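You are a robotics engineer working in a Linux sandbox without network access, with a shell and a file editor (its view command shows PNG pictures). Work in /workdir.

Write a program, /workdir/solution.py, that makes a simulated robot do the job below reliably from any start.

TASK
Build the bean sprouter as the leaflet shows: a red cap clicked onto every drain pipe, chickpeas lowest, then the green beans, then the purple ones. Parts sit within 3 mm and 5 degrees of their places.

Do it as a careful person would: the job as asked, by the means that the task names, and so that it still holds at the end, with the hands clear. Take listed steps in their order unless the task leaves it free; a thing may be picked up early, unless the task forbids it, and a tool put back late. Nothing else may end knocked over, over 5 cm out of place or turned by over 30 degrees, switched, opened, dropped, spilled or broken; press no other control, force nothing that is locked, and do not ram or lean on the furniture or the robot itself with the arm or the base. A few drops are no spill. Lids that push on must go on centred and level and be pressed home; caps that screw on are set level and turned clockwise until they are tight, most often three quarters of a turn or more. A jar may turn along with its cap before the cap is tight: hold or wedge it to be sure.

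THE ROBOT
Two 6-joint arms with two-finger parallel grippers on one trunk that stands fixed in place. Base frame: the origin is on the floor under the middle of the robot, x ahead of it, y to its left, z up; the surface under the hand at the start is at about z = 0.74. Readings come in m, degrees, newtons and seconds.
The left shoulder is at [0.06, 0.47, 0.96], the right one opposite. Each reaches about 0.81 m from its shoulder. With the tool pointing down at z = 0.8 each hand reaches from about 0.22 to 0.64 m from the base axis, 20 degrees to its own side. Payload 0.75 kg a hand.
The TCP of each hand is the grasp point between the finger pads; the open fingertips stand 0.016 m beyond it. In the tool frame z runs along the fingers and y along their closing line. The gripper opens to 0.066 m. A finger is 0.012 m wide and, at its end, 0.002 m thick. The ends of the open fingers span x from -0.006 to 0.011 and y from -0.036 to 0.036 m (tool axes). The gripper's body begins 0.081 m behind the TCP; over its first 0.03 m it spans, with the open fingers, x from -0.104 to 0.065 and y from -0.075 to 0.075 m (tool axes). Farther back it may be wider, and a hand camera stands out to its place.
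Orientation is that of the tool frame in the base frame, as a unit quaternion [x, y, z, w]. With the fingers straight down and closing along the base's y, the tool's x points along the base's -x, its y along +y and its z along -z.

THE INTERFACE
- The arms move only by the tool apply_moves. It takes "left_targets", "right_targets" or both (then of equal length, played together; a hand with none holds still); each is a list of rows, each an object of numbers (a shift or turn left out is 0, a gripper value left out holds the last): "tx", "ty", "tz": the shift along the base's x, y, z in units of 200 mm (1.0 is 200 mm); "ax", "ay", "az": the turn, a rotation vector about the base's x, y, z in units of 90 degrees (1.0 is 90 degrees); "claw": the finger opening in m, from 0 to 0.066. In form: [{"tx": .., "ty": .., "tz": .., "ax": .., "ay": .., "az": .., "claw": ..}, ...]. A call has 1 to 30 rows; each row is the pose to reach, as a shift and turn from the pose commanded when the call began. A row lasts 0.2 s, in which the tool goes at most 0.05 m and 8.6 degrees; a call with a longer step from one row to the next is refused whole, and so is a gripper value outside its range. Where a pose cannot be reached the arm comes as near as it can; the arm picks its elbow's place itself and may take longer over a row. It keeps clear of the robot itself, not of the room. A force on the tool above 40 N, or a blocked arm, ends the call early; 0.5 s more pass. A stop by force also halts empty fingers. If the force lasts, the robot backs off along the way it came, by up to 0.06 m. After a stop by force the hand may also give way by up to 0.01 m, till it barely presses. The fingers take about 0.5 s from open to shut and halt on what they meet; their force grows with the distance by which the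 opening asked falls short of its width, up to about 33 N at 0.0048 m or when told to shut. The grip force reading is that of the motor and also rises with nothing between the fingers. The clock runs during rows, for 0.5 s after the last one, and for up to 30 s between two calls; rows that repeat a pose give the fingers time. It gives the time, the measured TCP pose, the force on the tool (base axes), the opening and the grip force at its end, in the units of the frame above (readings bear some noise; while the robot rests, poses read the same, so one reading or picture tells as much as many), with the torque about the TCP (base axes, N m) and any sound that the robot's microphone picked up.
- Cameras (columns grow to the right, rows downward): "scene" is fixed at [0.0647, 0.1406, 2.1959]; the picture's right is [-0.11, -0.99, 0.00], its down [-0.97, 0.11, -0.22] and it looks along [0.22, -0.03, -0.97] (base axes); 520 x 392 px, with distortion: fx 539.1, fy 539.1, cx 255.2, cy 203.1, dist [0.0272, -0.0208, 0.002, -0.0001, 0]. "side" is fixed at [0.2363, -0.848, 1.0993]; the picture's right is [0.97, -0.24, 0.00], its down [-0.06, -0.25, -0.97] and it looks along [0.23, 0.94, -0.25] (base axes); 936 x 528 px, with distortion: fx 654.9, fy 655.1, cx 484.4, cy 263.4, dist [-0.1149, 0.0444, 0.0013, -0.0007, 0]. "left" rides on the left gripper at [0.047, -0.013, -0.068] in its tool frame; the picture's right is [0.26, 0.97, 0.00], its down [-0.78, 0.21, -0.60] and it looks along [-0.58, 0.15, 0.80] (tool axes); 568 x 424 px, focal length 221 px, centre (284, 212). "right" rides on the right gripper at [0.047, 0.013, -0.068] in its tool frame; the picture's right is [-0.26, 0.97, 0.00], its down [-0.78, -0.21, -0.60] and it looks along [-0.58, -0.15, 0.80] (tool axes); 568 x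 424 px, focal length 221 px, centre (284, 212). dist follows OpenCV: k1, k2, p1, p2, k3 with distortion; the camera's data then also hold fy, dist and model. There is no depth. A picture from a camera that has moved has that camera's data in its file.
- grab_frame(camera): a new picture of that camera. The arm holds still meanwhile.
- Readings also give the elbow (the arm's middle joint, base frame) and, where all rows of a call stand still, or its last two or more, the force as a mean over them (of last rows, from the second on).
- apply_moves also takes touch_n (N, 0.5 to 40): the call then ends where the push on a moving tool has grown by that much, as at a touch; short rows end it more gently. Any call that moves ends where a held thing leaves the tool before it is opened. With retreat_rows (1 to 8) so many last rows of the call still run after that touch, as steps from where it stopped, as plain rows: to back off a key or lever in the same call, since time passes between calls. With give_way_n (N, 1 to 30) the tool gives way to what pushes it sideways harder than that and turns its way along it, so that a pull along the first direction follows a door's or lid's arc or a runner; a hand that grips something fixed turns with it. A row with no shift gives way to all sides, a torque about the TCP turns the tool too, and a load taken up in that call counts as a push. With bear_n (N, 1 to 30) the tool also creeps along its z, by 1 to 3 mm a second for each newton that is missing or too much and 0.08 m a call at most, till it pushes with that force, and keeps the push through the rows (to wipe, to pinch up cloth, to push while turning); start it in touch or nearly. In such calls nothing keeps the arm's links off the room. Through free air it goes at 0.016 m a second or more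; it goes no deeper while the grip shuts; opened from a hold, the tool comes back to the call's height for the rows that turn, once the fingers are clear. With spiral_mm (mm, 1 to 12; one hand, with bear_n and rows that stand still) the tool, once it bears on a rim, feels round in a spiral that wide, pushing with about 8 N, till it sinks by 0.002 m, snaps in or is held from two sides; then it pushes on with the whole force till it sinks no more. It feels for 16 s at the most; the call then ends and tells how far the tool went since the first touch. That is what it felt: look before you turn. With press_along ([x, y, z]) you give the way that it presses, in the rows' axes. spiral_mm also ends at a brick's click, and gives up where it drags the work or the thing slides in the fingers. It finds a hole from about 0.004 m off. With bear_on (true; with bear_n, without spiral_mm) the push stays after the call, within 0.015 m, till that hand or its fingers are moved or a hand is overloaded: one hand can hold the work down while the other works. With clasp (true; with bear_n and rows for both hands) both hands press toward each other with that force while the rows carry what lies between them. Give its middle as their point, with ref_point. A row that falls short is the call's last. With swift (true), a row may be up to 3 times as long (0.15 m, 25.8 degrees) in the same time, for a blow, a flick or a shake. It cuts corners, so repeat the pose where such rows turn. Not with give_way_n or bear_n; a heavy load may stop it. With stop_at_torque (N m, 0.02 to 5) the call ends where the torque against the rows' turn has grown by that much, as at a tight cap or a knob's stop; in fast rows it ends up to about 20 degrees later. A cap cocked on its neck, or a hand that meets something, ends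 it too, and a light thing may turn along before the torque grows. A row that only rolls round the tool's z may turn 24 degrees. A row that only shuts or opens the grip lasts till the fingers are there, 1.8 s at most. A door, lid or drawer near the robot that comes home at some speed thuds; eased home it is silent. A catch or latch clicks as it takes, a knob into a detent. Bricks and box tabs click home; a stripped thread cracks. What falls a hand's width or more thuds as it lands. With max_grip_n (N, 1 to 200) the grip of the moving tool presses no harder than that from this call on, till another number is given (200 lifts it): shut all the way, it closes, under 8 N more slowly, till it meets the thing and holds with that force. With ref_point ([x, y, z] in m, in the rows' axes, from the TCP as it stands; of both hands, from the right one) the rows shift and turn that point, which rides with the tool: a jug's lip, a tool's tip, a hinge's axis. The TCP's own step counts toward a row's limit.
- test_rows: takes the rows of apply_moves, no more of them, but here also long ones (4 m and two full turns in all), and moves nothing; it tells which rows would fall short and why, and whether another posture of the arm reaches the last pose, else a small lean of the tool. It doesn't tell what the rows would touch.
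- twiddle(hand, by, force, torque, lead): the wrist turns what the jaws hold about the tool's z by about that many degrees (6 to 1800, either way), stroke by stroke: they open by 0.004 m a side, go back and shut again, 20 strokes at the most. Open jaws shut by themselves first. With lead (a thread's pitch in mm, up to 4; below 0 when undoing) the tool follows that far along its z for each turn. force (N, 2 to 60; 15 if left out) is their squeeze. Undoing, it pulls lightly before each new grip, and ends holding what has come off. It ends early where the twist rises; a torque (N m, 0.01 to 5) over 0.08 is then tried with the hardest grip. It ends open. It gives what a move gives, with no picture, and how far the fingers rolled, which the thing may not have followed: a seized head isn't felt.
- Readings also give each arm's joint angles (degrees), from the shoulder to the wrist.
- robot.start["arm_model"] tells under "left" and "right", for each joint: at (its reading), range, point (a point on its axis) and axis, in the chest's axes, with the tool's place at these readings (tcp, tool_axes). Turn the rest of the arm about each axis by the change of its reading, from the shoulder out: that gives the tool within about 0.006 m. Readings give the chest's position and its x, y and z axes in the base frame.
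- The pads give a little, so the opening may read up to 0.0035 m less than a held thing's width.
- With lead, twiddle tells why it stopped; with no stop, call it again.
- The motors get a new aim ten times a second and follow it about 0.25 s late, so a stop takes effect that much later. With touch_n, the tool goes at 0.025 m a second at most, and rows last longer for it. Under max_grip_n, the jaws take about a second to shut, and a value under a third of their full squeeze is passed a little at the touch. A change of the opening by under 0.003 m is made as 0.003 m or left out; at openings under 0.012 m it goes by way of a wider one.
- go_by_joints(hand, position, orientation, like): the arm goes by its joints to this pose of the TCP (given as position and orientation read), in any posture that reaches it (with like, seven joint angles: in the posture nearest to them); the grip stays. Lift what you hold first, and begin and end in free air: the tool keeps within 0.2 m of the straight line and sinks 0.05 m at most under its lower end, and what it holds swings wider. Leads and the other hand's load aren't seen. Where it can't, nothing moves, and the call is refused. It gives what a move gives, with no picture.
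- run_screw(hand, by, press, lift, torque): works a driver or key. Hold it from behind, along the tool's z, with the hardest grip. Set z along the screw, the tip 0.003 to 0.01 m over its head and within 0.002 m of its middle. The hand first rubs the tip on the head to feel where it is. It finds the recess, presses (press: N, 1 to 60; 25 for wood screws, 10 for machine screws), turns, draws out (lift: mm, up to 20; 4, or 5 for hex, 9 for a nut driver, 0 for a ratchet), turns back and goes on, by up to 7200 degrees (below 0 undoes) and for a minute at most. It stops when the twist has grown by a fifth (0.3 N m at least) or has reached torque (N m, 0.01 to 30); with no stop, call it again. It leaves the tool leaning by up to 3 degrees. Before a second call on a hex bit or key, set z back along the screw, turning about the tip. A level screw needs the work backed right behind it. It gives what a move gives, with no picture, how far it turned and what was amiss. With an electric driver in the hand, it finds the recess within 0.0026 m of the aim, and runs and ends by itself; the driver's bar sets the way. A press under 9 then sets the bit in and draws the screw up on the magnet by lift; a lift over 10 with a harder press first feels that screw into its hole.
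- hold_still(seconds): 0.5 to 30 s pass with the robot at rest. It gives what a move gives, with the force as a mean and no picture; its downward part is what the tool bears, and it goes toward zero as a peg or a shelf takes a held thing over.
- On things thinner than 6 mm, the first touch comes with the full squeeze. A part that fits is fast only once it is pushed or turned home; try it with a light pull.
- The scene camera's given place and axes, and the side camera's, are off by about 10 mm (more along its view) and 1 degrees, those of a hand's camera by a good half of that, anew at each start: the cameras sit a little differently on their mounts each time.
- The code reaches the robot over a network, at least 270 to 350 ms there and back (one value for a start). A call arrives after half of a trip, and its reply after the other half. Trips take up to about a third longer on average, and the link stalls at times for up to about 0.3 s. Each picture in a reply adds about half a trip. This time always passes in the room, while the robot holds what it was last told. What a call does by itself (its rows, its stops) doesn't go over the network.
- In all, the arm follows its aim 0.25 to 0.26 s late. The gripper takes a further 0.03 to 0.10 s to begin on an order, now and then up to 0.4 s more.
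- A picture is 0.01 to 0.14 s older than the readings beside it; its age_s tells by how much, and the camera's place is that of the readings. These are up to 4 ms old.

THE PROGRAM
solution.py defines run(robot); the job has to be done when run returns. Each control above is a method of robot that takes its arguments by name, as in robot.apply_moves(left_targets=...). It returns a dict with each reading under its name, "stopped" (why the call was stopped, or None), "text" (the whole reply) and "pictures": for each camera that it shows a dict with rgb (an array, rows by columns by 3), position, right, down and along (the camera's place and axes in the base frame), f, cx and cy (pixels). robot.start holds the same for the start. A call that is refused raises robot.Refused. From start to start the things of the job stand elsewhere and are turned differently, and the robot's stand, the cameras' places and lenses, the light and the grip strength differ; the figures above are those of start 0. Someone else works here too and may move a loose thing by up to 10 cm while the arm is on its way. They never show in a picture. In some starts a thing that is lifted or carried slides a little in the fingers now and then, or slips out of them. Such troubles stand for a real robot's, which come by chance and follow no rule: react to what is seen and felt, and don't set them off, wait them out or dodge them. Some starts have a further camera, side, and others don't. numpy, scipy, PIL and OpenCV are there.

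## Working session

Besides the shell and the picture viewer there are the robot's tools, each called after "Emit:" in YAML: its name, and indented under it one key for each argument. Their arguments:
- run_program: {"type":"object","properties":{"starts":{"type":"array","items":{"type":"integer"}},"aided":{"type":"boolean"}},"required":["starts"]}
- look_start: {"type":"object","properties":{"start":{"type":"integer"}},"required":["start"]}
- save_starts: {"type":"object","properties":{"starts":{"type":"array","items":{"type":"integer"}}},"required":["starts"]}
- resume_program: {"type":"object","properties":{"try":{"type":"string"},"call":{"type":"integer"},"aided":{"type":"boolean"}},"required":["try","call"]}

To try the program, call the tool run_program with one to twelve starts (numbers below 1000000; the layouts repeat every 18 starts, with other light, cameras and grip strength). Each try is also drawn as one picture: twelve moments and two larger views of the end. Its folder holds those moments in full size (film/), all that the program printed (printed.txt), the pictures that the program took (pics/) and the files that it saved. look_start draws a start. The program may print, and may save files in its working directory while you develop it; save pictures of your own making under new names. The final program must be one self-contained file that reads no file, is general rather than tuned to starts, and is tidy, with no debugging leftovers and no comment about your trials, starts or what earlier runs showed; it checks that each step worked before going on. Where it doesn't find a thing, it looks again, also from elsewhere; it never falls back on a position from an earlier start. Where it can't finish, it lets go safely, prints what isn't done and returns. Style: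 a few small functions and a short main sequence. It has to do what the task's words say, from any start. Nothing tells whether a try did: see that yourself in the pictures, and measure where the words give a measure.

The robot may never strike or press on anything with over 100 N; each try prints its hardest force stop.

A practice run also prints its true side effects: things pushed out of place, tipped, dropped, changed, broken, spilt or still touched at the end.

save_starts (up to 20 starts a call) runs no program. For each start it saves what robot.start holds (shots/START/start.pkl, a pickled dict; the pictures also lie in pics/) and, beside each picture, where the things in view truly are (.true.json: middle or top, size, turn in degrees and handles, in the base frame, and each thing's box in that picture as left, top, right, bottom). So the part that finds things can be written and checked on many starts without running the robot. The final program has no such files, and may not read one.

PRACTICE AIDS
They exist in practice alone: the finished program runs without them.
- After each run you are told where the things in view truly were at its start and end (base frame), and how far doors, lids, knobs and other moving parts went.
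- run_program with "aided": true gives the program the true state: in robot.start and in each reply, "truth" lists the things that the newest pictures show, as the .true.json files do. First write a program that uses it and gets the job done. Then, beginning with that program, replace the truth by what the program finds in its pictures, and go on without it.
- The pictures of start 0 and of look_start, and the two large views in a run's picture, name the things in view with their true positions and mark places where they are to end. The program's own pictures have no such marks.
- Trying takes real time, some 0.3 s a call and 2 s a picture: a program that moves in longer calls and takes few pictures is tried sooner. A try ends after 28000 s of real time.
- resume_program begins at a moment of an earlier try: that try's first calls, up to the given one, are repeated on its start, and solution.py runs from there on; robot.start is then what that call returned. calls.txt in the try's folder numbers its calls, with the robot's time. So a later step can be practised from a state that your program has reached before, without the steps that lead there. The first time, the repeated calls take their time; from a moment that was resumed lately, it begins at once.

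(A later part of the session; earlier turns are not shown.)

View /workdir/v/m.png

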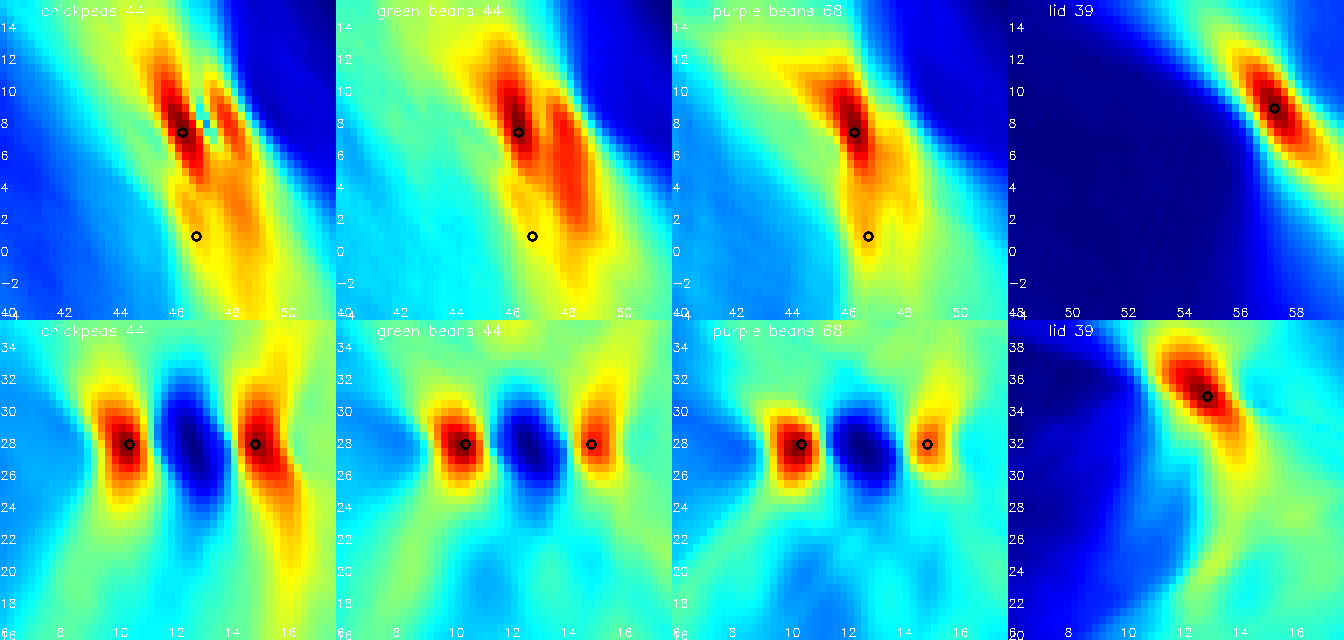

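```bash
cd /workdir && wc -l src/* && cat src/a_head.py src/b_view.py
```

```text
  189 src/a_head.py
  195 src/b_view.py
   99 src/c_cap.py
   36 src/d_survey.py
  182 src/e_arm.py
  199 src/f_plan.py
  106 src/g_look.py
  149 src/h_hand.py
  310 src/i_task.py
 1465 total
"""Builds the bean sprouter in the leaflet's order with two soft arms and their cameras."""
from contextlib import suppress
from dataclasses import dataclass, replace

import cv2
import numpy as np
from numpy.linalg import inv
from scipy import ndimage
from scipy.optimize import least_squares
from scipy.signal import fftconvolve
from scipy.spatial.transform import Rotation

MM = 0.001
DEG = np.pi / 180
X, Y, Z = np.eye(3)
SKEW = np.pad(np.cross(np.eye(3), np.eye(3)[:, None]), ((0, 0), (0, 1), (0, 1)))
TABLE, BOARD = 0.740, 0.752


class Failed(Exception):
    """A step that did not work out."""


# ---------------------------------------------------------------- geometry

def norm(vector):
    return np.sqrt(np.einsum("...i,...i", vector, vector))


def unit(vector):
    return vector / (norm(vector)[..., None] + 1e-30)


def angle(a, b):
    return np.arctan2(norm(np.cross(a, b)), (a * b).sum(-1))


def shift(vector):
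    """Poses (4 x 4) that shift by the given vectors."""
    pose = np.tile(np.eye(4), np.shape(vector)[:-1] + (1, 1))
    pose[..., :3, 3] = vector
    return pose


def turn(vector):
    """Poses that turn by the given rotation vectors."""
    by = norm(vector)[..., None, None]
    skew = np.tensordot(unit(np.asarray(vector)), SKEW, 1)
    return np.eye(4) + np.sin(by) * skew + (1 - np.cos(by)) * skew @ skew


def spin(axis, by):
    return turn(np.multiply.outer(by, axis))


def swing(a, b):
    """The smallest turn that takes direction a to direction b."""
    axis = np.cross(a, b)
    return spin(unit(axis) if norm(axis) > 1e-9 else X, angle(a, b))


def rotvec(pose):
    return Rotation.from_matrix(pose[..., :3, :3]).as_rotvec()


def origin(pose):
    return pose[..., :3, 3]


def carry(pose, points):
    """The points, moved by one pose or by each of many."""
    return points @ np.swapaxes(pose[..., :3, :3], -1, -2) + (origin(pose)[..., None, :] if pose.ndim > 2 else origin(pose))


def product(*sets):
    """Every way of chaining one pose of each set."""
    poses = np.eye(4)[None]
    for more in sets:
        poses = (poses[:, None] @ np.reshape(more, (-1, 4, 4))).reshape(-1, 4, 4)
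    return poses


def ring(count):
    return spin(Z, np.arange(count) * 2 * np.pi / count)


# ---------------------------------------------------------------- the parts

@dataclass
class Shape:
    """A round part in mm: circles (r, z) that show as edges, solid rings (r0, r1, z0, z1)
    and discs (r, z) with their tint (the logarithms of red and of blue over green)."""
    radius: float
    height: float
    circles: tuple
    solids: tuple
    tints: tuple = ()
    clear: bool = False
    rough: bool = False

    @property
    def contrast(self):
        return 3.0 if self.clear else 8.0


WHITE, WOOD = (0.01, -0.03), (0.22, -0.33)
RIMS = (56, 44), (53, 44), (56, 6.4), (53, 11.2), (48.7, 8.3), (48.6, 4.3)
WALLS = (53, 56, 7, 44), (49, 52, 0, 8), (0, 52, 0, 3), (0, 4, 0, 18)
PIPE_TOP, CAP_TOP = (3.4, 18), (6, 28)
SIEVE = 47.5, 28, ((46.3, 8), (47.9, 8), (48, 1), (15.1, 28), (10.4, 28)), ((0, 47.5, 0, 7), (0, 15, 0, 28))
SHAPES = {
    "tank": Shape(56, 44, (*RIMS, PIPE_TOP), WALLS, ((45, 20, (-0.42, 0.25)),)),
    "green beans": Shape(*SIEVE, ((45, 10, (-0.18, -0.44)),), rough=True),
    "purple beans": Shape(*SIEVE, ((45, 10, (0.37, 0.06)),), rough=True),
    "lid": Shape(57, 36, ((57.4, 9), (13, 35)), ((0, 57, 6, 9), (0, 13, 22, 35)), ((55, 9, WHITE), (11, 35, WOOD))),
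    "base": Shape(62, 45, ((57, 45), (53, 45), (53, 6), (62, 0)), ((53, 57, 0, 45),), ((45, 20, WHITE),)),
    "chickpeas": Shape(*SIEVE, ((45, 10, (0.17, -0.33)),), rough=True),
    "tier": Shape(56, 44, (*RIMS, (52, 6), PIPE_TOP), WALLS, clear=True),
    "cap": Shape(9, 24, ((9, 0), (9, 21), (6, 24)), ((0, 9, 0, 24),)),
}
BOWLS = ("base", "tier", "tank")


@dataclass(eq=False)
class Part:
    """A part's place: the middle of its foot (a cap's mouth) and its axis from there up."""
    kind: str
    foot: np.ndarray
    axis: np.ndarray
    quality: float = 0.0
    capped: bool = False

    @property
    def shape(self):
        shape = SHAPES[self.kind]
        return replace(shape, circles=shape.circles[:-1] + (CAP_TOP,)) if self.capped else shape

    @property
    def top(self):
        return self.foot + self.axis * self.shape.height * MM

    @property
    def middle(self):
        return (self.foot + self.top) / 2

    @property
    def lean(self):
        return angle(self.axis, Z)

    @property
    def frame(self):
        """A pose at the foot with z along the axis and y level."""
        return shift(self.foot) @ spin(Z, np.arctan2(self.axis[1], self.axis[0])) @ spin(Y, self.lean)

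    def moved(self, pose):
        return replace(self, foot=carry(pose, self.foot), axis=pose[:3, :3] @ self.axis)

    def onto(self, other):
        """The smallest move that takes this part to another's place."""
        return shift(other.middle) @ swing(self.axis, other.axis) @ shift(-self.middle)

    def outline(self, count):
        """Points on the part's circles, and the circles' directions there."""
        out = (swing(Z, self.axis) @ ring(count))[:, :3, 0]
        points = [self.foot + (r * out + z * self.axis) * MM for r, z in self.shape.circles]
        return np.array(points), np.cross(self.axis, out)

    def hides(self, points, eye):
        """Which of the points lie behind the part's opaque rings, as seen from the eye."""
        axes = self.frame[:3, :3]
        start = (points - self.foot) @ axes / MM
        ray = (eye - points) @ axes / MM
        flat = ray[..., :2] / np.maximum(ray[..., 2:], 1e-6)
        nearest = start[..., 2] - (start[..., :2] * flat).sum(-1) / ((flat ** 2).sum(-1) + 1e-9)
        hidden = np.zeros(nearest.shape, bool)
        for r0, r1, z0, z1 in () if self.shape.clear else self.shape.solids:
            low = np.maximum(start[..., 2] + 1.0, z0)
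            at = [norm(start[..., :2] + flat * (z - start[..., 2])[..., None])
                  for z in (low, np.full_like(low, z1), np.clip(nearest, low, z1))]
            hidden |= (low < z1) & (at[2] < r1 - 0.1) & (np.maximum(at[0], at[1]) > r0 + 0.1)
        return hidden

    def distance(self, points):
        """How far the points are from the part, at the least."""
        local = (points - self.foot) / MM
        z = local @ self.axis
        r = norm(local - z[..., None] * self.axis)
        return MM * np.min([np.maximum(np.maximum(r - r1, r0 - r if r0 else -r1), np.maximum(z - z1, z0 - z))
                            for r0, r1, z0, z1 in self.shape.solids], 0)


# ---------------------------------------------------------------- pictures

GOOD, FAIR = 0.45, 0.35


def camera_pose(picture):
    pose = shift(picture["position"])
    pose[:3, :3] = Rotation.from_matrix(np.c_[picture["right"], picture["down"], picture["along"]]).as_matrix()
    return pose


class View:
    """A picture with its camera's pose; `free` marks what the fingers do not cover."""

    def __init__(self, picture, pose, joints=None):
        rgb = picture["rgb"]
        self.pose, self.joints = pose, joints
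        self.focal = np.array([picture["f"], picture.get("fy", picture["f"])])
        self.centre = np.array([picture["cx"], picture["cy"]])
        if "dist" in picture:
            lens = np.r_[np.c_[np.diag(self.focal), self.centre], [Z]]
            rgb = cv2.undistort(rgb, lens, np.array(picture["dist"], float))
        self.rgb = rgb.astype(np.float32)
        smooth = cv2.GaussianBlur(self.rgb, (0, 0), 1.0)
        bright = smooth.max(2)
        dark = (bright < 0.33 * np.percentile(bright, 95)) & (np.ptp(smooth, axis=2) < 0.4 * bright + 8)
        dark = ndimage.binary_opening(np.pad(dark, 3, mode="edge"), iterations=2)[3:-3, 3:-3]
        labels, _ = ndimage.label(dark)
        fingers = dark & np.isin(labels, labels[-1])
        self.free = ~ndimage.binary_dilation(fingers, iterations=3, border_value=1)

    @property
    def eye(self):
        return origin(self.pose)

    def pixels(self, local):
        return local[..., :2] / np.maximum(local[..., 2:], 1e-3) * self.focal + self.centre

    def project(self, points):
        return self.pixels((points - self.eye) @ self.pose[:3, :3])

    def on_level(self, pixel, z):
        """Where the ray through a pixel meets the level z."""
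        ray = self.pose[:3, :3] @ np.r_[(pixel - self.centre) / self.focal, 1]
        return self.eye + ray * (z - self.eye[2]) / ray[2]

    def balanced(self):
        """Takes the colour cast off the picture, going by its pale patches."""
        bright = self.rgb.max(2)
        pale = (np.ptp(self.rgb, axis=2) < 0.25 * bright) & (bright > 120) & (bright < 250)
        white = np.median(self.rgb[pale], 0) if pale.any() else np.ones(3)
        self.rgb = self.rgb * np.float32(white[1] / white)
        return self

    def sees(self, pixels):
        return sample(self.free.astype(np.float32), pixels) > 0.99


def sample(image, pixels):
    pixels = np.clip(pixels, -9, 9999).astype(np.float32)
    return cv2.remap(image, pixels[..., 0], pixels[..., 1], cv2.INTER_LINEAR)


def edge_strips(view, pixels, normals, offsets, blur):
    """How sharply the colour changes across each circle, at offsets along its normals."""
    count = len(pixels[0])
    across = pixels[..., None, :] + offsets[:, None] * normals[..., None, :]
    across = across.reshape(-1, len(offsets), 2)
    seen = view.sees(across).reshape(-1, count, len(offsets))
    colour = sample(cv2.GaussianBlur(view.rgb, (0, 0), blur), across).reshape(seen.shape + (3,))
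    slope = np.gradient(colour, offsets, axis=2) * seen[..., None]
    slope = ndimage.uniform_filter1d(slope, 5, axis=1, mode="wrap")
    return (norm(slope) * seen).reshape(-1, len(offsets)), seen.reshape(-1, len(offsets))


def fit_round(view, guess, spread, held=None):
    """Fits a part's circles to the picture; spread is the guess's doubt (across, along, lean)."""
    rng = np.random.default_rng(0)
    sigma = np.array([spread[0], spread[0], spread[1], spread[2], spread[2]])
    frame = swing(Z, guess.axis)[:3, :3]
    pivot = guess.shape.circles[0][1] * MM

    def posed(change):
        axis = turn(frame[:, :2] @ change[3:])[:3, :3] @ guess.axis
        return replace(guess, foot=guess.foot + frame @ change[:3] + (guess.axis - axis) * pivot, axis=axis)

    def linearised(change):
        part = posed(change)
        points, along = part.outline(180)
        pixels = view.project(points)
        normals = unit(view.project(points + 1e-4 * along) - pixels)[..., ::-1] * [1, -1]
        shifts = [view.project(posed(change + 1e-5 * step).outline(180)[0]) - pixels for step in np.eye(5)]
        slopes = np.stack([(shift * normals).sum(-1).ravel() * 1e5 for shift in shifts], 1)
        shown = ~part.hides(points, view.eye) & view.sees(pixels)
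        if held is not None:
            shown &= ~held.hides(points, view.eye)
        return pixels, normals, slopes, shown.ravel()

    change, search = np.zeros(5), sigma.copy()
    while True:
        pixels, normals, slopes, shown = linearised(change)
        if shown.sum() < 40:
            return replace(guess, quality=0.0)
        reach = max(np.median(norm(slopes[shown] * search)), 1.0)
        blur = max(reach / 8, 0.7)
        offsets = np.linspace(-3 * reach - 5, 3 * reach + 5, 121)
        strips, seen = edge_strips(view, pixels, normals, offsets, blur)
        strips = strips * blur / (strips * blur + guess.shape.contrast)
        width = (4 * blur + 2) / (offsets[1] - offsets[0])
        strips = (strips - ndimage.gaussian_filter1d(strips, width, axis=1)) * seen
        rows = np.flatnonzero(shown)[::3]
        tries = rng.normal(size=(4000, 5)) * search
        for shrink in 0.4 * 0.7 ** np.arange(6):
            columns = np.interp(tries @ slopes[rows].T, offsets, np.arange(121)).round().astype(int)
            score = strips[rows, columns].mean(1) - 0.002 * (((change + tries) / sigma) ** 2).sum(1)
            best = tries[np.argsort(-score)[:30]]
            tries = np.r_[best, np.repeat(best, 25, 0) + rng.normal(size=(750, 5)) * search * shrink]
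        change = change + best[0]
        if reach < 3:
            break
        search = np.minimum(search, 0.3 * reach / np.sqrt((slopes[shown] ** 2).mean(0)))
    offsets = np.linspace(-2, 2, 17)
    for _ in range(3):
        pixels, normals, slopes, shown = linearised(change)
        strips, _ = edge_strips(view, pixels, normals, offsets, 0.6)
        peak, strength = offsets[strips.argmax(1)], strips.max(1)
        weight = shown * (abs(peak) < 2) * strength / (strength + guess.shape.contrast)
        pull = weight / (1 + (peak / 0.8) ** 2) / 10
        system = (slopes.T * pull) @ slopes + np.diag(sigma ** -2)
        change = change + np.linalg.solve(system, slopes.T @ (pull * peak) - change / sigma ** 2)
    quality = (weight * (abs(peak) <= 1)).sum() / max(shown.sum(), 150)
    return replace(posed(change), quality=quality)


def top_view(view, grid, level):
    """The picture laid flat on a level, and where it shows anything."""
    pixels = view.project(grid + level * Z)
    return sample(view.rgb, pixels), view.sees(pixels)


def flat_grid(low, high, step):
    xs, ys = np.meshgrid(np.arange(low[0], high[0], step), np.arange(low[1], high[1], step), indexing="ij")
    return np.stack([xs, ys, 0 * xs], -1)


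def ring_scores(view, shape, grid, level, blur=1.3):
    """For each place of the grid, how well the shape's circles fit the edges around it."""
    step = norm(grid[0, 1] - grid[0, 0]) / MM
    offsets = np.arange(-int(70 / step), int(70 / step) + 1) * step
    around = offsets[:, None] + 1j * offsets
    scores = []
    for r, z in shape.circles:
        image, seen = top_view(view, grid, level + z * MM)
        dx, dy = np.gradient(cv2.GaussianBlur(image, (0, 0), blur), axis=(0, 1))
        edges = ((dx + 1j * dy) ** 2).sum(-1) * ndimage.binary_erosion(seen, iterations=2)
        kernel = np.exp(-((abs(around) - r) / (blur * step)) ** 2 - 2j * np.angle(around))
        edges /= abs(edges) + (shape.contrast / 2 / blur) ** 2
        scores.append(fftconvolve(edges, kernel, "same").real / abs(kernel).sum())
    return np.mean(scores, 0)


def tint_scores(view, grid, level, radius, tint):
    """For each place of the grid, how near the colour around it is to a tint."""
    size = 2 * int(0.75 * radius / norm(grid[0, 1] - grid[0, 0])) + 1
    logs = np.log(top_view(view, grid, level)[0] + 5)
    return np.exp(-(norm(cv2.blur(logs[..., ::2] - logs[..., 1:2], (size, size)) - tint) / 0.28) ** 2)


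def part_scores(view, shape, grid, level):
    scores = ring_scores(view, shape, grid, level).clip(0)
    for r, z, tint in shape.tints:
        scores *= tint_scores(view, grid, level + z * MM, r * MM, tint)
    if shape.rough:
        corners = cv2.cornerMinEigenVal(np.log(top_view(view, grid, level + 10 * MM)[0][..., 1] + 5), 3)
        scores *= cv2.blur(np.minimum(np.sqrt(abs(corners)) / 0.02, 1), (27, 27))
    return scores


def peaks(scores, count, apart):
    """The places of the highest scores that lie apart."""
    rows, columns = np.nonzero(scores == ndimage.maximum_filter(scores, apart))
    best = np.argsort(-scores[rows, columns])[:count]
    return rows[best], columns[best]


def find_round(view, guess, within, lean):
    """Looks for a round part that stands within some distance of the guess."""
    grid = flat_grid(guess.foot - within - 0.07, guess.foot + within + 0.07, 2 * MM)
    scores = part_scores(view, guess.shape, grid, guess.foot[2])
    scores[norm((grid - guess.foot)[..., :2]) > within] = -1
    fits = [fit_round(view, replace(guess, foot=spot + guess.foot * Z), (5 * MM, 8 * MM, lean))
            for spot in grid[peaks(scores, 3, 7)]]
    return max(fits, key=lambda fit: fit.quality)
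```

```bash
cd /workdir && cat src/c_cap.py src/d_survey.py
```

```text
# ---------------------------------------------------------------- caps in a picture

def redness(rgb):
    return rgb @ np.float32([1, -2.2, 1.2])


def red_spots(view, level):
    """The pixels at the middle of the compact red patches that are about as large as a cap."""
    smooth = cv2.GaussianBlur(view.rgb, (0, 0), 0.7)
    red = redness(smooth)
    labels, _ = ndimage.label((red > 0.2 * smooth[..., 0]) & (red > 20))
    spots = []
    for label, box in enumerate(ndimage.find_objects(labels), 1):
        patch = ndimage.binary_fill_holes(labels[box] == label)
        pixels = np.argwhere(patch)[:, ::-1] + [box[1].start, box[0].start]
        pixel = pixels.mean(0)
        size = (view.on_level(pixel, level) - view.eye) @ view.pose[:3, 2] / MM / view.focal[0]
        r, g, b = np.median(smooth[box][patch], 0)
        compact = np.mean(norm(pixels - pixel) ** 2) < 0.3 * len(pixels)
        if size > 0 and 150 < len(pixels) * size ** 2 < 1100 and compact and g - b > -0.12 * (r - g):
            spots.append(pixel)
    return spots


def cap_edge(view, middle):
    """Points on the outline of the cap around a place."""
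    size = view.focal[0] * MM / ((middle - view.eye) @ view.pose[:3, 2])
    steps = np.arange(3 * size, 22 * size, 0.25)
    rays = view.project(middle) + ring(90)[:, None, :2, 0] * steps[:, None]
    red = sample(redness(cv2.GaussianBlur(view.rgb, (0, 0), 0.6)), rays)
    fall = -ndimage.gaussian_filter1d(red, 2, axis=1, order=1)
    inside = np.cumsum(red < 0.2 * np.median(red[:, :8]), axis=1) < 8
    later = np.maximum.accumulate((red * inside)[:, ::-1], axis=1)[:, ::-1]
    edge = rays[np.arange(90), (fall * inside * (later <= red + 5)).argmax(1)]
    return edge[(edge > 1).all(1) & (edge < np.array(view.rgb.shape[1::-1]) - 2).all(1)]


def beyond_hull(points, edge):
    """How far the edge points lie outside the points' convex hull."""
    points = points.reshape(-1, 2)
    hull = points[cv2.convexHull(points.astype(np.float32), returnPoints=False)[:, 0]]
    normals = unit(np.roll(hull, -1, 0) - hull)[:, ::-1] * [1, -1]
    return ((edge[:, None] - hull) * normals).sum(-1).max(1)


def fit_cap(view, edge, guess, spread):
    """Fits a cap's outline to edge points; spread is the guess's doubt (3 shifts, 2 turns in its frame).
    Seen from an end, the glossy wall mirrors the table, so the end's own outline counts as well."""
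    facing = unit(view.eye - guess.middle) @ guess.axis
    outlines = [slice(3)] + [slice(1, 3) if facing > 0 else slice(1)] * int(abs(facing) > np.cos(30 * DEG))

    def posed(change):
        axis = (guess.frame @ turn(np.r_[change[3:], 0]))[:3, 2]
        return replace(guess, foot=guess.middle + change[:3] - axis * norm(guess.top - guess.middle), axis=axis)

    def misfit(values):
        circles = view.project(posed(values[:5] * spread).outline(32)[0])
        offs = np.array([beyond_hull(circles[some], edge) for some in outlines]) + 0.3 + 0.2 * values[5]
        off = offs[abs(offs).argmin(0), np.arange(len(edge))]
        return np.r_[1.5 * off / (1 + (off / 0.7) ** 2) ** 0.375, values]

    fit = least_squares(misfit, np.zeros(6), max_nfev=25)
    cap = posed(fit.x[:5] * spread)
    return replace(cap, quality=float(np.mean(abs(fit.fun[:-6]) < 0.8)) - 0.01 * (fit.x ** 2).sum()), fit.cost


def hole_misfit(view, cap):
    """How badly the darkness of the end that faces the camera agrees with its being the mouth."""
    facing = unit(view.eye - cap.middle) @ cap.axis
    end = cap.top if facing > 0 else cap.foot
    red = cv2.GaussianBlur(view.rgb[..., 0], (0, 0), 1.0)
    around = view.project(end + (cap.frame @ ring(12))[:, :3, 0] * 5.7 * MM)
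    dark = 1 - sample(red, view.project(end)[None, None]).item() / np.median(sample(red, around[None]))
    return np.clip(abs(facing) * 4 - 1, 0, 1) * np.clip((dark - 0.25) * np.sign(facing) * 8, -1, 1)


def resting_caps(view, pixel, edge, level):
    """The ways in which a cap seen at a pixel may rest on a level, each with its misfit."""
    axes = [Z, -Z] + list(ring(8)[:, :3, 0])
    for axis in axes:
        middle = view.on_level(pixel, level + (12 if axis[2] else 9) * MM)
        spread = np.r_[8 * MM, 8 * MM, 0.5 * MM, 0.3 * DEG if axis[2] else 40 * DEG, 0.3 * DEG]
        cap, misfit = fit_cap(view, edge, Part("cap", middle - axis * 12 * MM, axis), spread)
        yield misfit + 12 * hole_misfit(view, cap), cap


def find_cap(view, near, within, levels):
    """The cap that rests on one of the levels nearest to a place, or None."""
    spots = [view.on_level(pixel, near[2]) for pixel in red_spots(view, near[2])]
    for spot in sorted(spots, key=lambda spot: norm(spot - near)):
        edge = cap_edge(view, spot)
        if norm(spot - near) < within and len(edge) > 45:
            ways = [way for level in levels for way in resting_caps(view, edge.mean(0), edge, level)]
            cap = min(ways, key=lambda way: way[0])[1]
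            if cap.quality > GOOD:
                return cap
    return None


# ---------------------------------------------------------------- the table as a whole

AREA = flat_grid((0.18, -0.68), (0.78, 0.68), 2.5 * MM)
BOARD_HALF = np.array([0.1675, 0.145])


def find_boards(view):
    """The poses of the two rectangles of a board's size that cover the most wood."""
    turns = spin(Z, np.arange(-30, 30.1, 1.5) * DEG)
    grids = [carry(shift(0.48 * X) @ pose, flat_grid((-0.4, -0.7), (0.4, 0.7), 2.5 * MM)) for pose in turns]
    wood = np.array([(tint_scores(view, grid, BOARD, 0, WOOD) - 0.6).clip(-0.1, 0.1) for grid in grids])
    wood = ndimage.uniform_filter(wood, np.r_[1, np.round(BOARD_HALF / (1.25 * MM)).astype(int) | 1])
    for _ in range(2):
        way, row, column = np.unravel_index(wood.argmax(), wood.shape)
        yield shift(grids[way][row, column]) @ turns[way]
        wood -= [norm(grid - grids[way][row, column]) < 0.25 for grid in grids]


def spot_parts(view, bench, kinds):
    """The parts of the given kinds that a picture of the whole table shows beside the stack."""
    parts, free = [], bench.likely(AREA) * ~bench.behind_stack(view, AREA)
    for kind, shape in list(SHAPES.items())[:-1]:
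        scores = part_scores(view, shape, AREA, BOARD) if kind in kinds else 0
        scores *= np.where(bench.over_boards(AREA) < 0, 0.6, 1) if kind == "base" else 1
        for _ in range(kinds.count(kind)):
            best = np.unravel_index((scores * free).argmax(), free.shape)
            if scores[best] * free[best] > 0.05:
                parts.append(Part(kind, AREA[best] + bench.level(AREA[best]) * Z, Z, scores[best] * free[best]))
                free *= norm(AREA - AREA[best]) > (shape.radius + 35) * MM
    for pixel in red_spots(view, BOARD + 9 * MM) if "cap" in kinds else ():
        spot = view.on_level(pixel, BOARD + 9 * MM)
        if bench.likely(spot) > 0.3 and not bench.behind_stack(view, spot, 0):
            parts.append(Part("cap", spot + (bench.level(spot) - spot[2]) * Z, Z, bench.likely(spot)))
    return parts
```

```bash
cd /workdir && cat src/e_arm.py src/f_plan.py
```

```text
# ---------------------------------------------------------------- the arms

UPPER, KINK, FOREARM, HAND = 0.30594, 11.31 * DEG, 0.3, 0.2
TIP, OPEN = 0.016, 0.066
LOWEST = np.array([-150, -98, 26, -170, 12, -170]) * DEG
HIGHEST = np.array([150, 66, 170, 170, 123, 170]) * DEG
STIFFNESS = np.array([5.5, 5.5, 5.5, 2.4, 2.4, 2.4]) / DEG


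def forearm(heading, shoulder, elbow):
    """The wrist's pose from the shoulder, with x along the forearm."""
    return (spin(Z, heading) @ spin(Y, shoulder + KINK - np.pi / 2) @ shift(UPPER * X)
            @ spin(Y, elbow - KINK) @ shift(FOREARM * X))


def forward(joints):
    """Tool poses from the shoulder for joint angles."""
    heading, shoulder, elbow, roll, pitch, twist = np.moveaxis(joints, -1, 0)
    return (forearm(heading, shoulder, elbow) @ spin(X, roll) @ spin(Y, pitch) @ spin(X, twist)
            @ spin(Y, np.pi / 2) @ shift(HAND * Z))


def backward(pose):
    """Joint angles for tool poses from the shoulder; out of reach, the elbow passes its limit."""
    x, y, z = np.moveaxis(origin(pose) - HAND * pose[..., :3, 2], -1, 0)
    bend = np.arccos(np.clip((x * x + y * y + z * z - UPPER ** 2 - FOREARM ** 2) / (2 * UPPER * FOREARM), -1, 0.98))
    shoulder = np.arctan2(np.hypot(x, y), z) - np.arctan2(FOREARM * np.sin(bend), UPPER + FOREARM * np.cos(bend))
    arm = np.arctan2(y, x), shoulder - KINK, bend + KINK
    m = np.swapaxes(forearm(*arm), -1, -2)[..., :3, :3] @ (pose @ spin(Y, -np.pi / 2))[..., :3, :3]
    return np.stack(arm + (np.arctan2(m[..., 1, 0], -m[..., 2, 0]), np.arccos(np.clip(m[..., 0, 0], -1, 1)),
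                           np.arctan2(m[..., 0, 1], m[..., 0, 2])), -1)


def slack(joints):
    """How far the joints stay from their limits."""
    return np.minimum(joints - LOWEST, HIGHEST - joints).min(-1)


def softness(joints):
    """How far the joints sag below their commands, and how far friction holds them back."""
    load = 1.03 * np.sin(joints[..., 1:2] + KINK) + 0.85 * np.sin(joints[..., 1:2] + joints[..., 2:3])
    load = load * np.eye(6)[1]
    return (load + [0, 0, 0.35, 0, 0, 0]) * DEG, (0.48 * load + [0.11, 0.48, 0.36, 0.1, 0.2, 0.15]) * DEG


def between(start, end, count):
    """Poses on the straight way from one to another."""
    share = np.arange(1, count + 1)[:, None] / count
    poses = turn(share * rotvec(end @ inv(start))) @ start
    poses[:, :3, 3] = origin(start) + share * (origin(end) - origin(start))
    return poses


class Arm:
    """One arm. Its `flaws` are the errors of its joints' zeros, camera mount and footing."""

    def __init__(self, robot, side):
        self.robot, self.side = robot, side
        self.sign = 1 if side == "left" else -1
        self.shoulder = np.round(robot.start["chest position"], 3) + robot.start["arm_model"][side]["point"][1]
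        self.home = backward(shift([-0.04, -0.27 * self.sign, 0.09]) @ spin(Z, -95 * DEG * self.sign) @ spin(Y, np.pi))
        self.flaws, self.lag, self.doubt = np.zeros(15), np.zeros(6), 0.03
        self.claw, self.held, self.parked, self.snapped = OPEN, None, False, False
        self.read(robot.start)
        self.aim = self.joints.copy()
        picture = robot.start["pictures"][side]
        self.mount = inv(shift(self.shoulder) @ forward(self.joints)) @ camera_pose(picture)
        self.views = [View(picture, self.camera(self.joints))] * 2

    def read(self, reply):
        turned = turn(Rotation.from_quat(reply[self.side + "_orientation"]).as_rotvec())
        self.joints = backward(shift(reply[self.side + "_position"] - self.shoulder) @ turned)
        self.width = reply[self.side + "_gripper_width"]
        self.reply = reply

    def tool(self, joints, flaws=None):
        flaws = self.flaws if flaws is None else flaws
        return shift(self.shoulder + flaws[12:]) @ forward(joints + flaws[:6])

    def lens(self, flaws):
        return shift(flaws[6:9]) @ self.mount @ turn(flaws[9:12])

    def camera(self, joints, flaws=None):
        return self.tool(joints, flaws) @ self.lens(self.flaws if flaws is None else flaws)

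    def solve(self, pose):
        return backward(shift(-self.shoulder - self.flaws[12:]) @ pose) - self.flaws[:6]

    @property
    def pose(self):
        return self.tool(self.joints)

    def reach(self, points):
        """How far the points are from the shoulder, seen from above."""
        return norm((points - self.shoulder)[..., :2])

    def look(self):
        picture = self.robot.grab_frame(camera=self.side)["pictures"][self.side]
        view = View(picture, self.camera(self.joints), self.joints)
        if self.held or self.claw == OPEN:
            self.views[bool(self.held)] = view
        return view

    def play(self, aims, **options):
        """Commands the joint angles one after the other; tells whether nothing stopped the arm."""
        rows = []
        for start, end in zip(np.r_[[self.aim], aims], aims):
            poses = forward(np.linspace(start, end, 11))
            steps = inv(poses[:-1]) @ poses[1:]
            count = int(10 * max(norm(origin(steps)).max() / (0.025 if self.held else 0.045), norm(rotvec(steps)).max() / (8 * DEG))) + 1
            rows.extend(np.linspace(start, end, count + 1)[1:])
        self.parked = False
        for batch in np.array_split(rows, len(rows) // 22 + 1):
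            start, poses = forward(self.aim), forward(batch)
            moves = np.c_[(origin(poses) - origin(start)) / 0.2, rotvec(poses @ inv(start)) / (90 * DEG)]
            targets = [dict(zip(("tx", "ty", "tz", "ax", "ay", "az"), move), claw=float(self.claw))
                       for move in moves.tolist()]
            self.read(self.robot.apply_moves(**{self.side + "_targets": targets}, **options))
            self.snapped |= "snap" in str(self.reply.get("heard"))
            self.aim = self.joints.copy() if self.reply["stopped"] else batch[-1]
            if self.reply["stopped"]:
                return False
        return True

    def follow(self, path, learn=True):
        """Goes along a path of joint angles, leading each joint by what its friction holds back."""
        sag, friction = softness(path)
        way = np.clip(np.diff(np.r_[[self.joints], path], axis=0) * max(len(path), 4) / (0.2 * DEG), -1, 1)
        aims = path - sag - self.lag
        led = aims + way * friction
        if not self.play(np.r_[led, [led[-1], led[-1], aims[-1]]]):
            raise Failed(f"the {self.side} arm was stopped: {self.reply['stopped']}")
        if learn:
            self.lag = self.lag + 0.5 * (self.joints - path[-1]) * (abs(way[-1]) == 1)

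    def slide(self, goal, step=0.012, learn=True):
        """Goes straight to a pose."""
        way = inv(self.pose) @ goal
        count = int(max(norm(origin(way)) / step, norm(rotvec(way)) / (5 * DEG))) + 1
        path = self.solve(between(self.pose, goal, count))
        if slack(path).min() < min(slack(self.joints), 0) - 3 * DEG:
            raise Failed("the way is out of reach")
        self.follow(path, learn)

    def settle(self, goal, within):
        """Corrects the tool's pose until it rests near the goal; its height matters less."""
        for _ in range(5):
            miss = norm((origin(self.pose) - origin(goal)) * [1, 1, 0.6]), norm(rotvec(inv(goal) @ self.pose)) * 0.06
            if max(miss) < within:
                return
            self.slide(goal)

    def nestle(self, goal, wobble):
        """Goes slowly to a pose while the wrist circles, in the end ever more narrowly."""
        share = np.arange(1, 41)[:, None] / 40
        path = self.joints + np.minimum(share / 0.7, 1) * (self.solve(goal) - self.joints)
        path[:, 3:5] += wobble * np.minimum(share * 10, 2 - 2 * share).clip(0, 1) * np.sin(10 * np.pi * share + [0, 1.6])
        self.follow(path, learn=False)

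    def press(self, goal, force):
        """Pushes straight down at a pose with about this force and lets up; tells whether it clicked."""
        joints = self.solve(goal)
        levers = (forward(joints + 1e-6 * np.eye(6)) - forward(joints))[:, 2, 3] / 1e-6
        sag, friction = softness(joints)
        lead = -levers * force / STIFFNESS - np.clip(levers / 0.05, -1, 1) * friction
        self.play(joints - sag - self.lag + np.outer([0.3, 0.5, 0.7, 0.85, 1, 1, 1, 0.5, 0], lead))
        return self.snapped

    def grip(self, opening):
        self.claw = opening
        self.play(np.array([self.aim] * 4))

    def park(self):
        """Swings the empty hand back over the robot, out of the scene camera's view."""
        pose = forward(self.home)
        like = np.insert(self.home * [-self.sign, 1, 1, -self.sign, 1, -self.sign], 2, 0) / DEG
        self.read(self.robot.go_by_joints(
            hand=self.side, position=(self.shoulder + origin(pose)).tolist(),
            orientation=Rotation.from_matrix(pose[:3, :3]).as_quat().tolist(), like=like.tolist()))
        self.aim, self.lag, self.parked = self.home, np.zeros(6), True


# ---------------------------------------------------------------- planning

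LEAFLET, TRUNK = 0.67, (0.175, 0.84)
CLUTTER = BOARD + 0.044
LIFT = 0.06
WORST = 7.0
PEGS = np.array([[-0.145, 0.08, 0], [-0.145, -0.08, 0]])


def block(counts, near, far):
    """Points that fill a block between two rectangles (z, x0, x1, y0, y1), in mm."""
    u, v, w = (share.ravel() for share in np.meshgrid(*(np.linspace(0, 1, n) for n in counts)))
    z, x0, x1, y0, y1 = (np.array(near) + w[:, None] * np.subtract(far, near)).T
    return np.c_[x0 + u * (x1 - x0), y0 + v * (y1 - y0), z] * MM


FINGER = np.r_[block((3, 2, 10), (16, -6, 6, 0, 2), (-42, -27, 27, 0, 26)),
               block((3, 2, 2), (-57, -27, 27, 0, 30), (-72, -27, 27, 0, 30))]
BODY = np.r_[block((4, 8, 2), (-72, -22, 22, -75, 75), (-98, -33, 33, -75, 75)),
             block((2, 4, 2), (-70, 45, 65, -30, 30), (-95, 45, 65, -30, 30)),
             block((5, 3, 2), (-95, -105, -35, -22, 22), (-138, -112, -35, -22, 22)),
             block((3, 3, 4), (-125, -40, 40, -40, 40), (-235, -40, 40, -40, 40))]


def hand_points(opening, held=None):
    """The hand and what it holds as points in the tool frame, each with the room it needs."""
    finger = FINGER + opening / 2 * Y
    points = np.r_[finger, finger * [1, -1, 1], BODY]
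    room = np.interp(-points[:, 2], [-TIP, 0.07], [1 * MM, 8 * MM])
    if held:
        rim = held.outline(16)[0].reshape(-1, 3)
        return np.r_[points, rim], np.r_[room, np.full(len(rim), 5 * MM)]
    return points, room


def outside(board, points):
    """How far the points lie outside a board's outline, seen from above."""
    return (abs(carry(inv(board), points)[..., :2]) - BOARD_HALF).max(-1)


class Bench:
    """The arms, and what is known to stand on the table: boards, loose parts and the stack."""

    def __init__(self, robot):
        self.robot, self.arms = robot, [Arm(robot, "left"), Arm(robot, "right")]
        self.scene_flaws = np.zeros(6)
        self.boards, self.loose, self.stack = [], [], []

    @property
    def pegs(self):
        return np.concatenate([carry(board, PEGS) for board in self.boards]) * [1, 1, 0] + (BOARD + 4 * MM) * Z

    @property
    def bowl(self):
        """The uppermost bowl of the stack."""
        return [part for part in self.stack if part.kind in BOWLS][-1]

    def nearest(self, part):
        return min(self.arms, key=lambda arm: arm.reach(part.foot))

    def on_stack(self, part):
        return norm((part.foot - self.bowl.foot)[:2]) < 0.06

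    def over_boards(self, points):
        return np.min([outside(board, points) for board in self.boards], 0)

    def level(self, points):
        return np.where(self.over_boards(points) < 0, BOARD, TABLE)

    def levels(self, point):
        """The levels on which a small thing at the point may rest."""
        if self.stack and norm((point - self.bowl.foot)[:2]) < 52 * MM:
            return self.bowl.foot[2] + np.array([4, 11]) * MM
        return [TABLE, BOARD] if abs(self.over_boards(point)) < 15 * MM else [self.level(point)]

    def likely(self, points):
        """How likely the job's things are at the points: on or between the boards, or not far off."""
        middle = shift(origin(np.mean(self.boards, 0)))
        away = np.minimum(self.over_boards(points), outside(middle, points)).clip(0)
        return np.exp(-(away / 0.15) ** 2 - ((points[..., 0] - middle[0, 3]).clip(0) / 0.23) ** 12)

    def behind_stack(self, view, points, room=0.03):
        """Whether the stack covers the points in a picture, or comes within some room of them."""
        covered = [norm((points - view.on_level(view.project(part.top), BOARD))[..., :2]) for part in self.stack]
        return np.min(covered + [norm(points) + 1], 0) < SHAPES["base"].radius * MM + room

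    def gaps(self, points, skip=None, floor=TABLE):
        """The points' distances from the furniture (the first four rows) and from the parts near them."""
        x, z = points[..., 0], points[..., 2]
        gaps = [z - floor, np.maximum(self.over_boards(points), z - BOARD),
                LEAFLET + (z - TABLE) / 2 - x, np.maximum(x - TRUNK[0], z - TRUNK[1])]
        for part in self.loose + self.stack:
            near = (z < part.top[2] + 0.06) & (abs(x - part.foot[0]) < 0.11) & (abs(points[..., 1] - part.foot[1]) < 0.11)
            if part is not skip and near.any():
                gaps.append(np.full_like(z, 0.1))
                gaps[-1][near] = part.distance(points[near])
        return np.array(gaps)

    def crowding(self, poses, hand, skip=None, floor=TABLE):
        """A cost for the hand coming close to things at each pose, endless where it touches."""
        points = carry(poses, hand[0])
        gaps = (self.gaps(points, skip, floor) - hand[1]).min(-1)
        tips = points[:, hand[0][:, 2] > 0]
        pegs = norm(tips[:, :, None] - self.pegs).min((1, 2)) - 5 * MM
        edges = np.where(tips[..., 2] < BOARD, self.over_boards(tips), 1).min(1) - 6 * MM
        near = np.exp(-np.r_[gaps[2:].clip(0), [pegs.clip(0), edges.clip(-6 * MM)]] / (6 * MM)).sum(0)
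        return np.where(gaps.min(0) > 0, near, np.inf)


def strain(arm, poses, lift=LIFT):
    """A cost for the arm nearing its joints' limits at the poses or above them, endless beyond the limits."""
    room = np.minimum(slack(arm.solve(poses)), slack(arm.solve(shift(lift * Z) @ poses)))
    return np.where(room > 0, np.exp(-abs(room) / (8 * DEG)), np.inf)


def choose(arm, bench, poses, costs, hand, skip=None, floor=TABLE, limit=WORST):
    """The least cost and its pose among those that the arm reaches from above, touching nothing."""
    lowest = (poses[:, 2, :3] @ hand[0].T - hand[1]).min(1) + poses[:, 2, 3]
    costs = costs + strain(arm, poses, LIFT * (floor == TABLE)) + 0.05 * norm(arm.solve(poses) - arm.joints)
    costs[lowest < np.maximum(floor, bench.level(origin(poses)))] = np.inf
    order, best = np.argsort(costs), (np.inf, None)
    for batch in np.array_split(order, len(order) // 20 + 1)[:60]:
        if costs[batch[0]] >= limit:
            break
        totals = costs[batch] + bench.crowding(poses[batch], hand, skip, floor)
        if totals.min() < limit:
            limit, _ = best = totals.min(), poses[batch[totals.argmin()]]
    return best


def swing_over(arm, bench, goal):
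    """Swings the hand to the joint angles, as high over the things as the way needs."""
    points, room = hand_points(arm.claw, arm.held)
    ends = arm.tool(np.array([arm.joints, goal]))
    for rise in np.arange(0, 0.3, 0.02):
        high = shift(np.outer(ends[:, 2, 3].min() + rise - ends[:, 2, 3], Z).clip(0)) @ ends
        high = arm.solve(high).clip(LOWEST, HIGHEST)
        gaps = bench.gaps(carry(arm.tool(np.linspace(*high, 30)), points), floor=CLUTTER) - room
        if np.delete(gaps, 2, 0).min() > arm.doubt:
            break
    path = np.r_[np.linspace(arm.joints, high[0], 3)[1:], np.linspace(high[1], goal, 3)]
    path = path[abs(np.diff(np.r_[[arm.joints], path], axis=0)).max(1) > 1e-6]
    if len(path):
        arm.follow(path)


def put_away(arm, bench):
    if not arm.parked:
        arm.claw = OPEN
        swing_over(arm, bench, arm.home)
        arm.park()


def travel(arm, bench, goal):
    """Takes the hand to a pose while the other arm is out of the way."""
    if goal is None:
        raise Failed(f"the {arm.side} arm has no way to get there")
    for other in bench.arms:
        if other is not arm:
            put_away(other, bench)
    swing_over(arm, bench, arm.solve(goal))


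def downward(tilts):
    """Turns of the tool: fingers down, then tilted about their closing line."""
    return spin(Y, np.pi - np.array(tilts) * DEG)


LOOKS = product(ring(24), downward([-20, 0, 15, 30]))


def viewpoint(arm, bench, part, turns, costs, distance=0.16):
    """A pose with one of the given turns from which the hand's camera sees the part well."""
    view, lens = arm.views[bool(arm.held)], arm.lens(arm.flaws)
    across = flat_grid((-0.9, -0.7), (0.91, 0.3), 0.15).reshape(-1, 3)
    spots = carry(lens, np.concatenate([unit(across + Z) * distance * more for more in (1, 1.25, 1.6)]))
    far = np.repeat([0, 0.3, 0.8], len(across)) + 0.3 * np.tile(norm(across + 0.3 * Y), 3)
    poses = product(shift(part.middle), turns, shift(-spots))
    costs = np.add.outer(costs, far).ravel()
    fine = slack(arm.solve(poses)) > 0
    poses, costs = poses[fine], costs[fine]
    if not len(poses):
        return None
    rim = part.outline(12)[0][:2].reshape(-1, 3)
    rim = part.middle + (rim - part.middle) * (1 + 10 / part.shape.radius)
    local = carry(inv(poses), rim)
    seen = view.sees(view.pixels(carry(inv(lens), local)))
    if arm.held:
        seen &= ~arm.held.hides(local, origin(lens))
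    eyes = origin(poses @ lens)
    for other in bench.loose + bench.stack:
        if other is not part and norm(other.foot - part.foot) < 0.15:
            seen &= ~other.hides(part.top[None], eyes[:, None])
    slant = angle(eyes - part.middle, Z)
    costs = costs + 4 * (1 - seen.mean(1)) + (slant / (50 * DEG)) ** 4
    points, room = hand_points(arm.claw, arm.held)
    return choose(arm, bench, poses, costs, (points, room + arm.doubt), floor=CLUTTER)[1]
```

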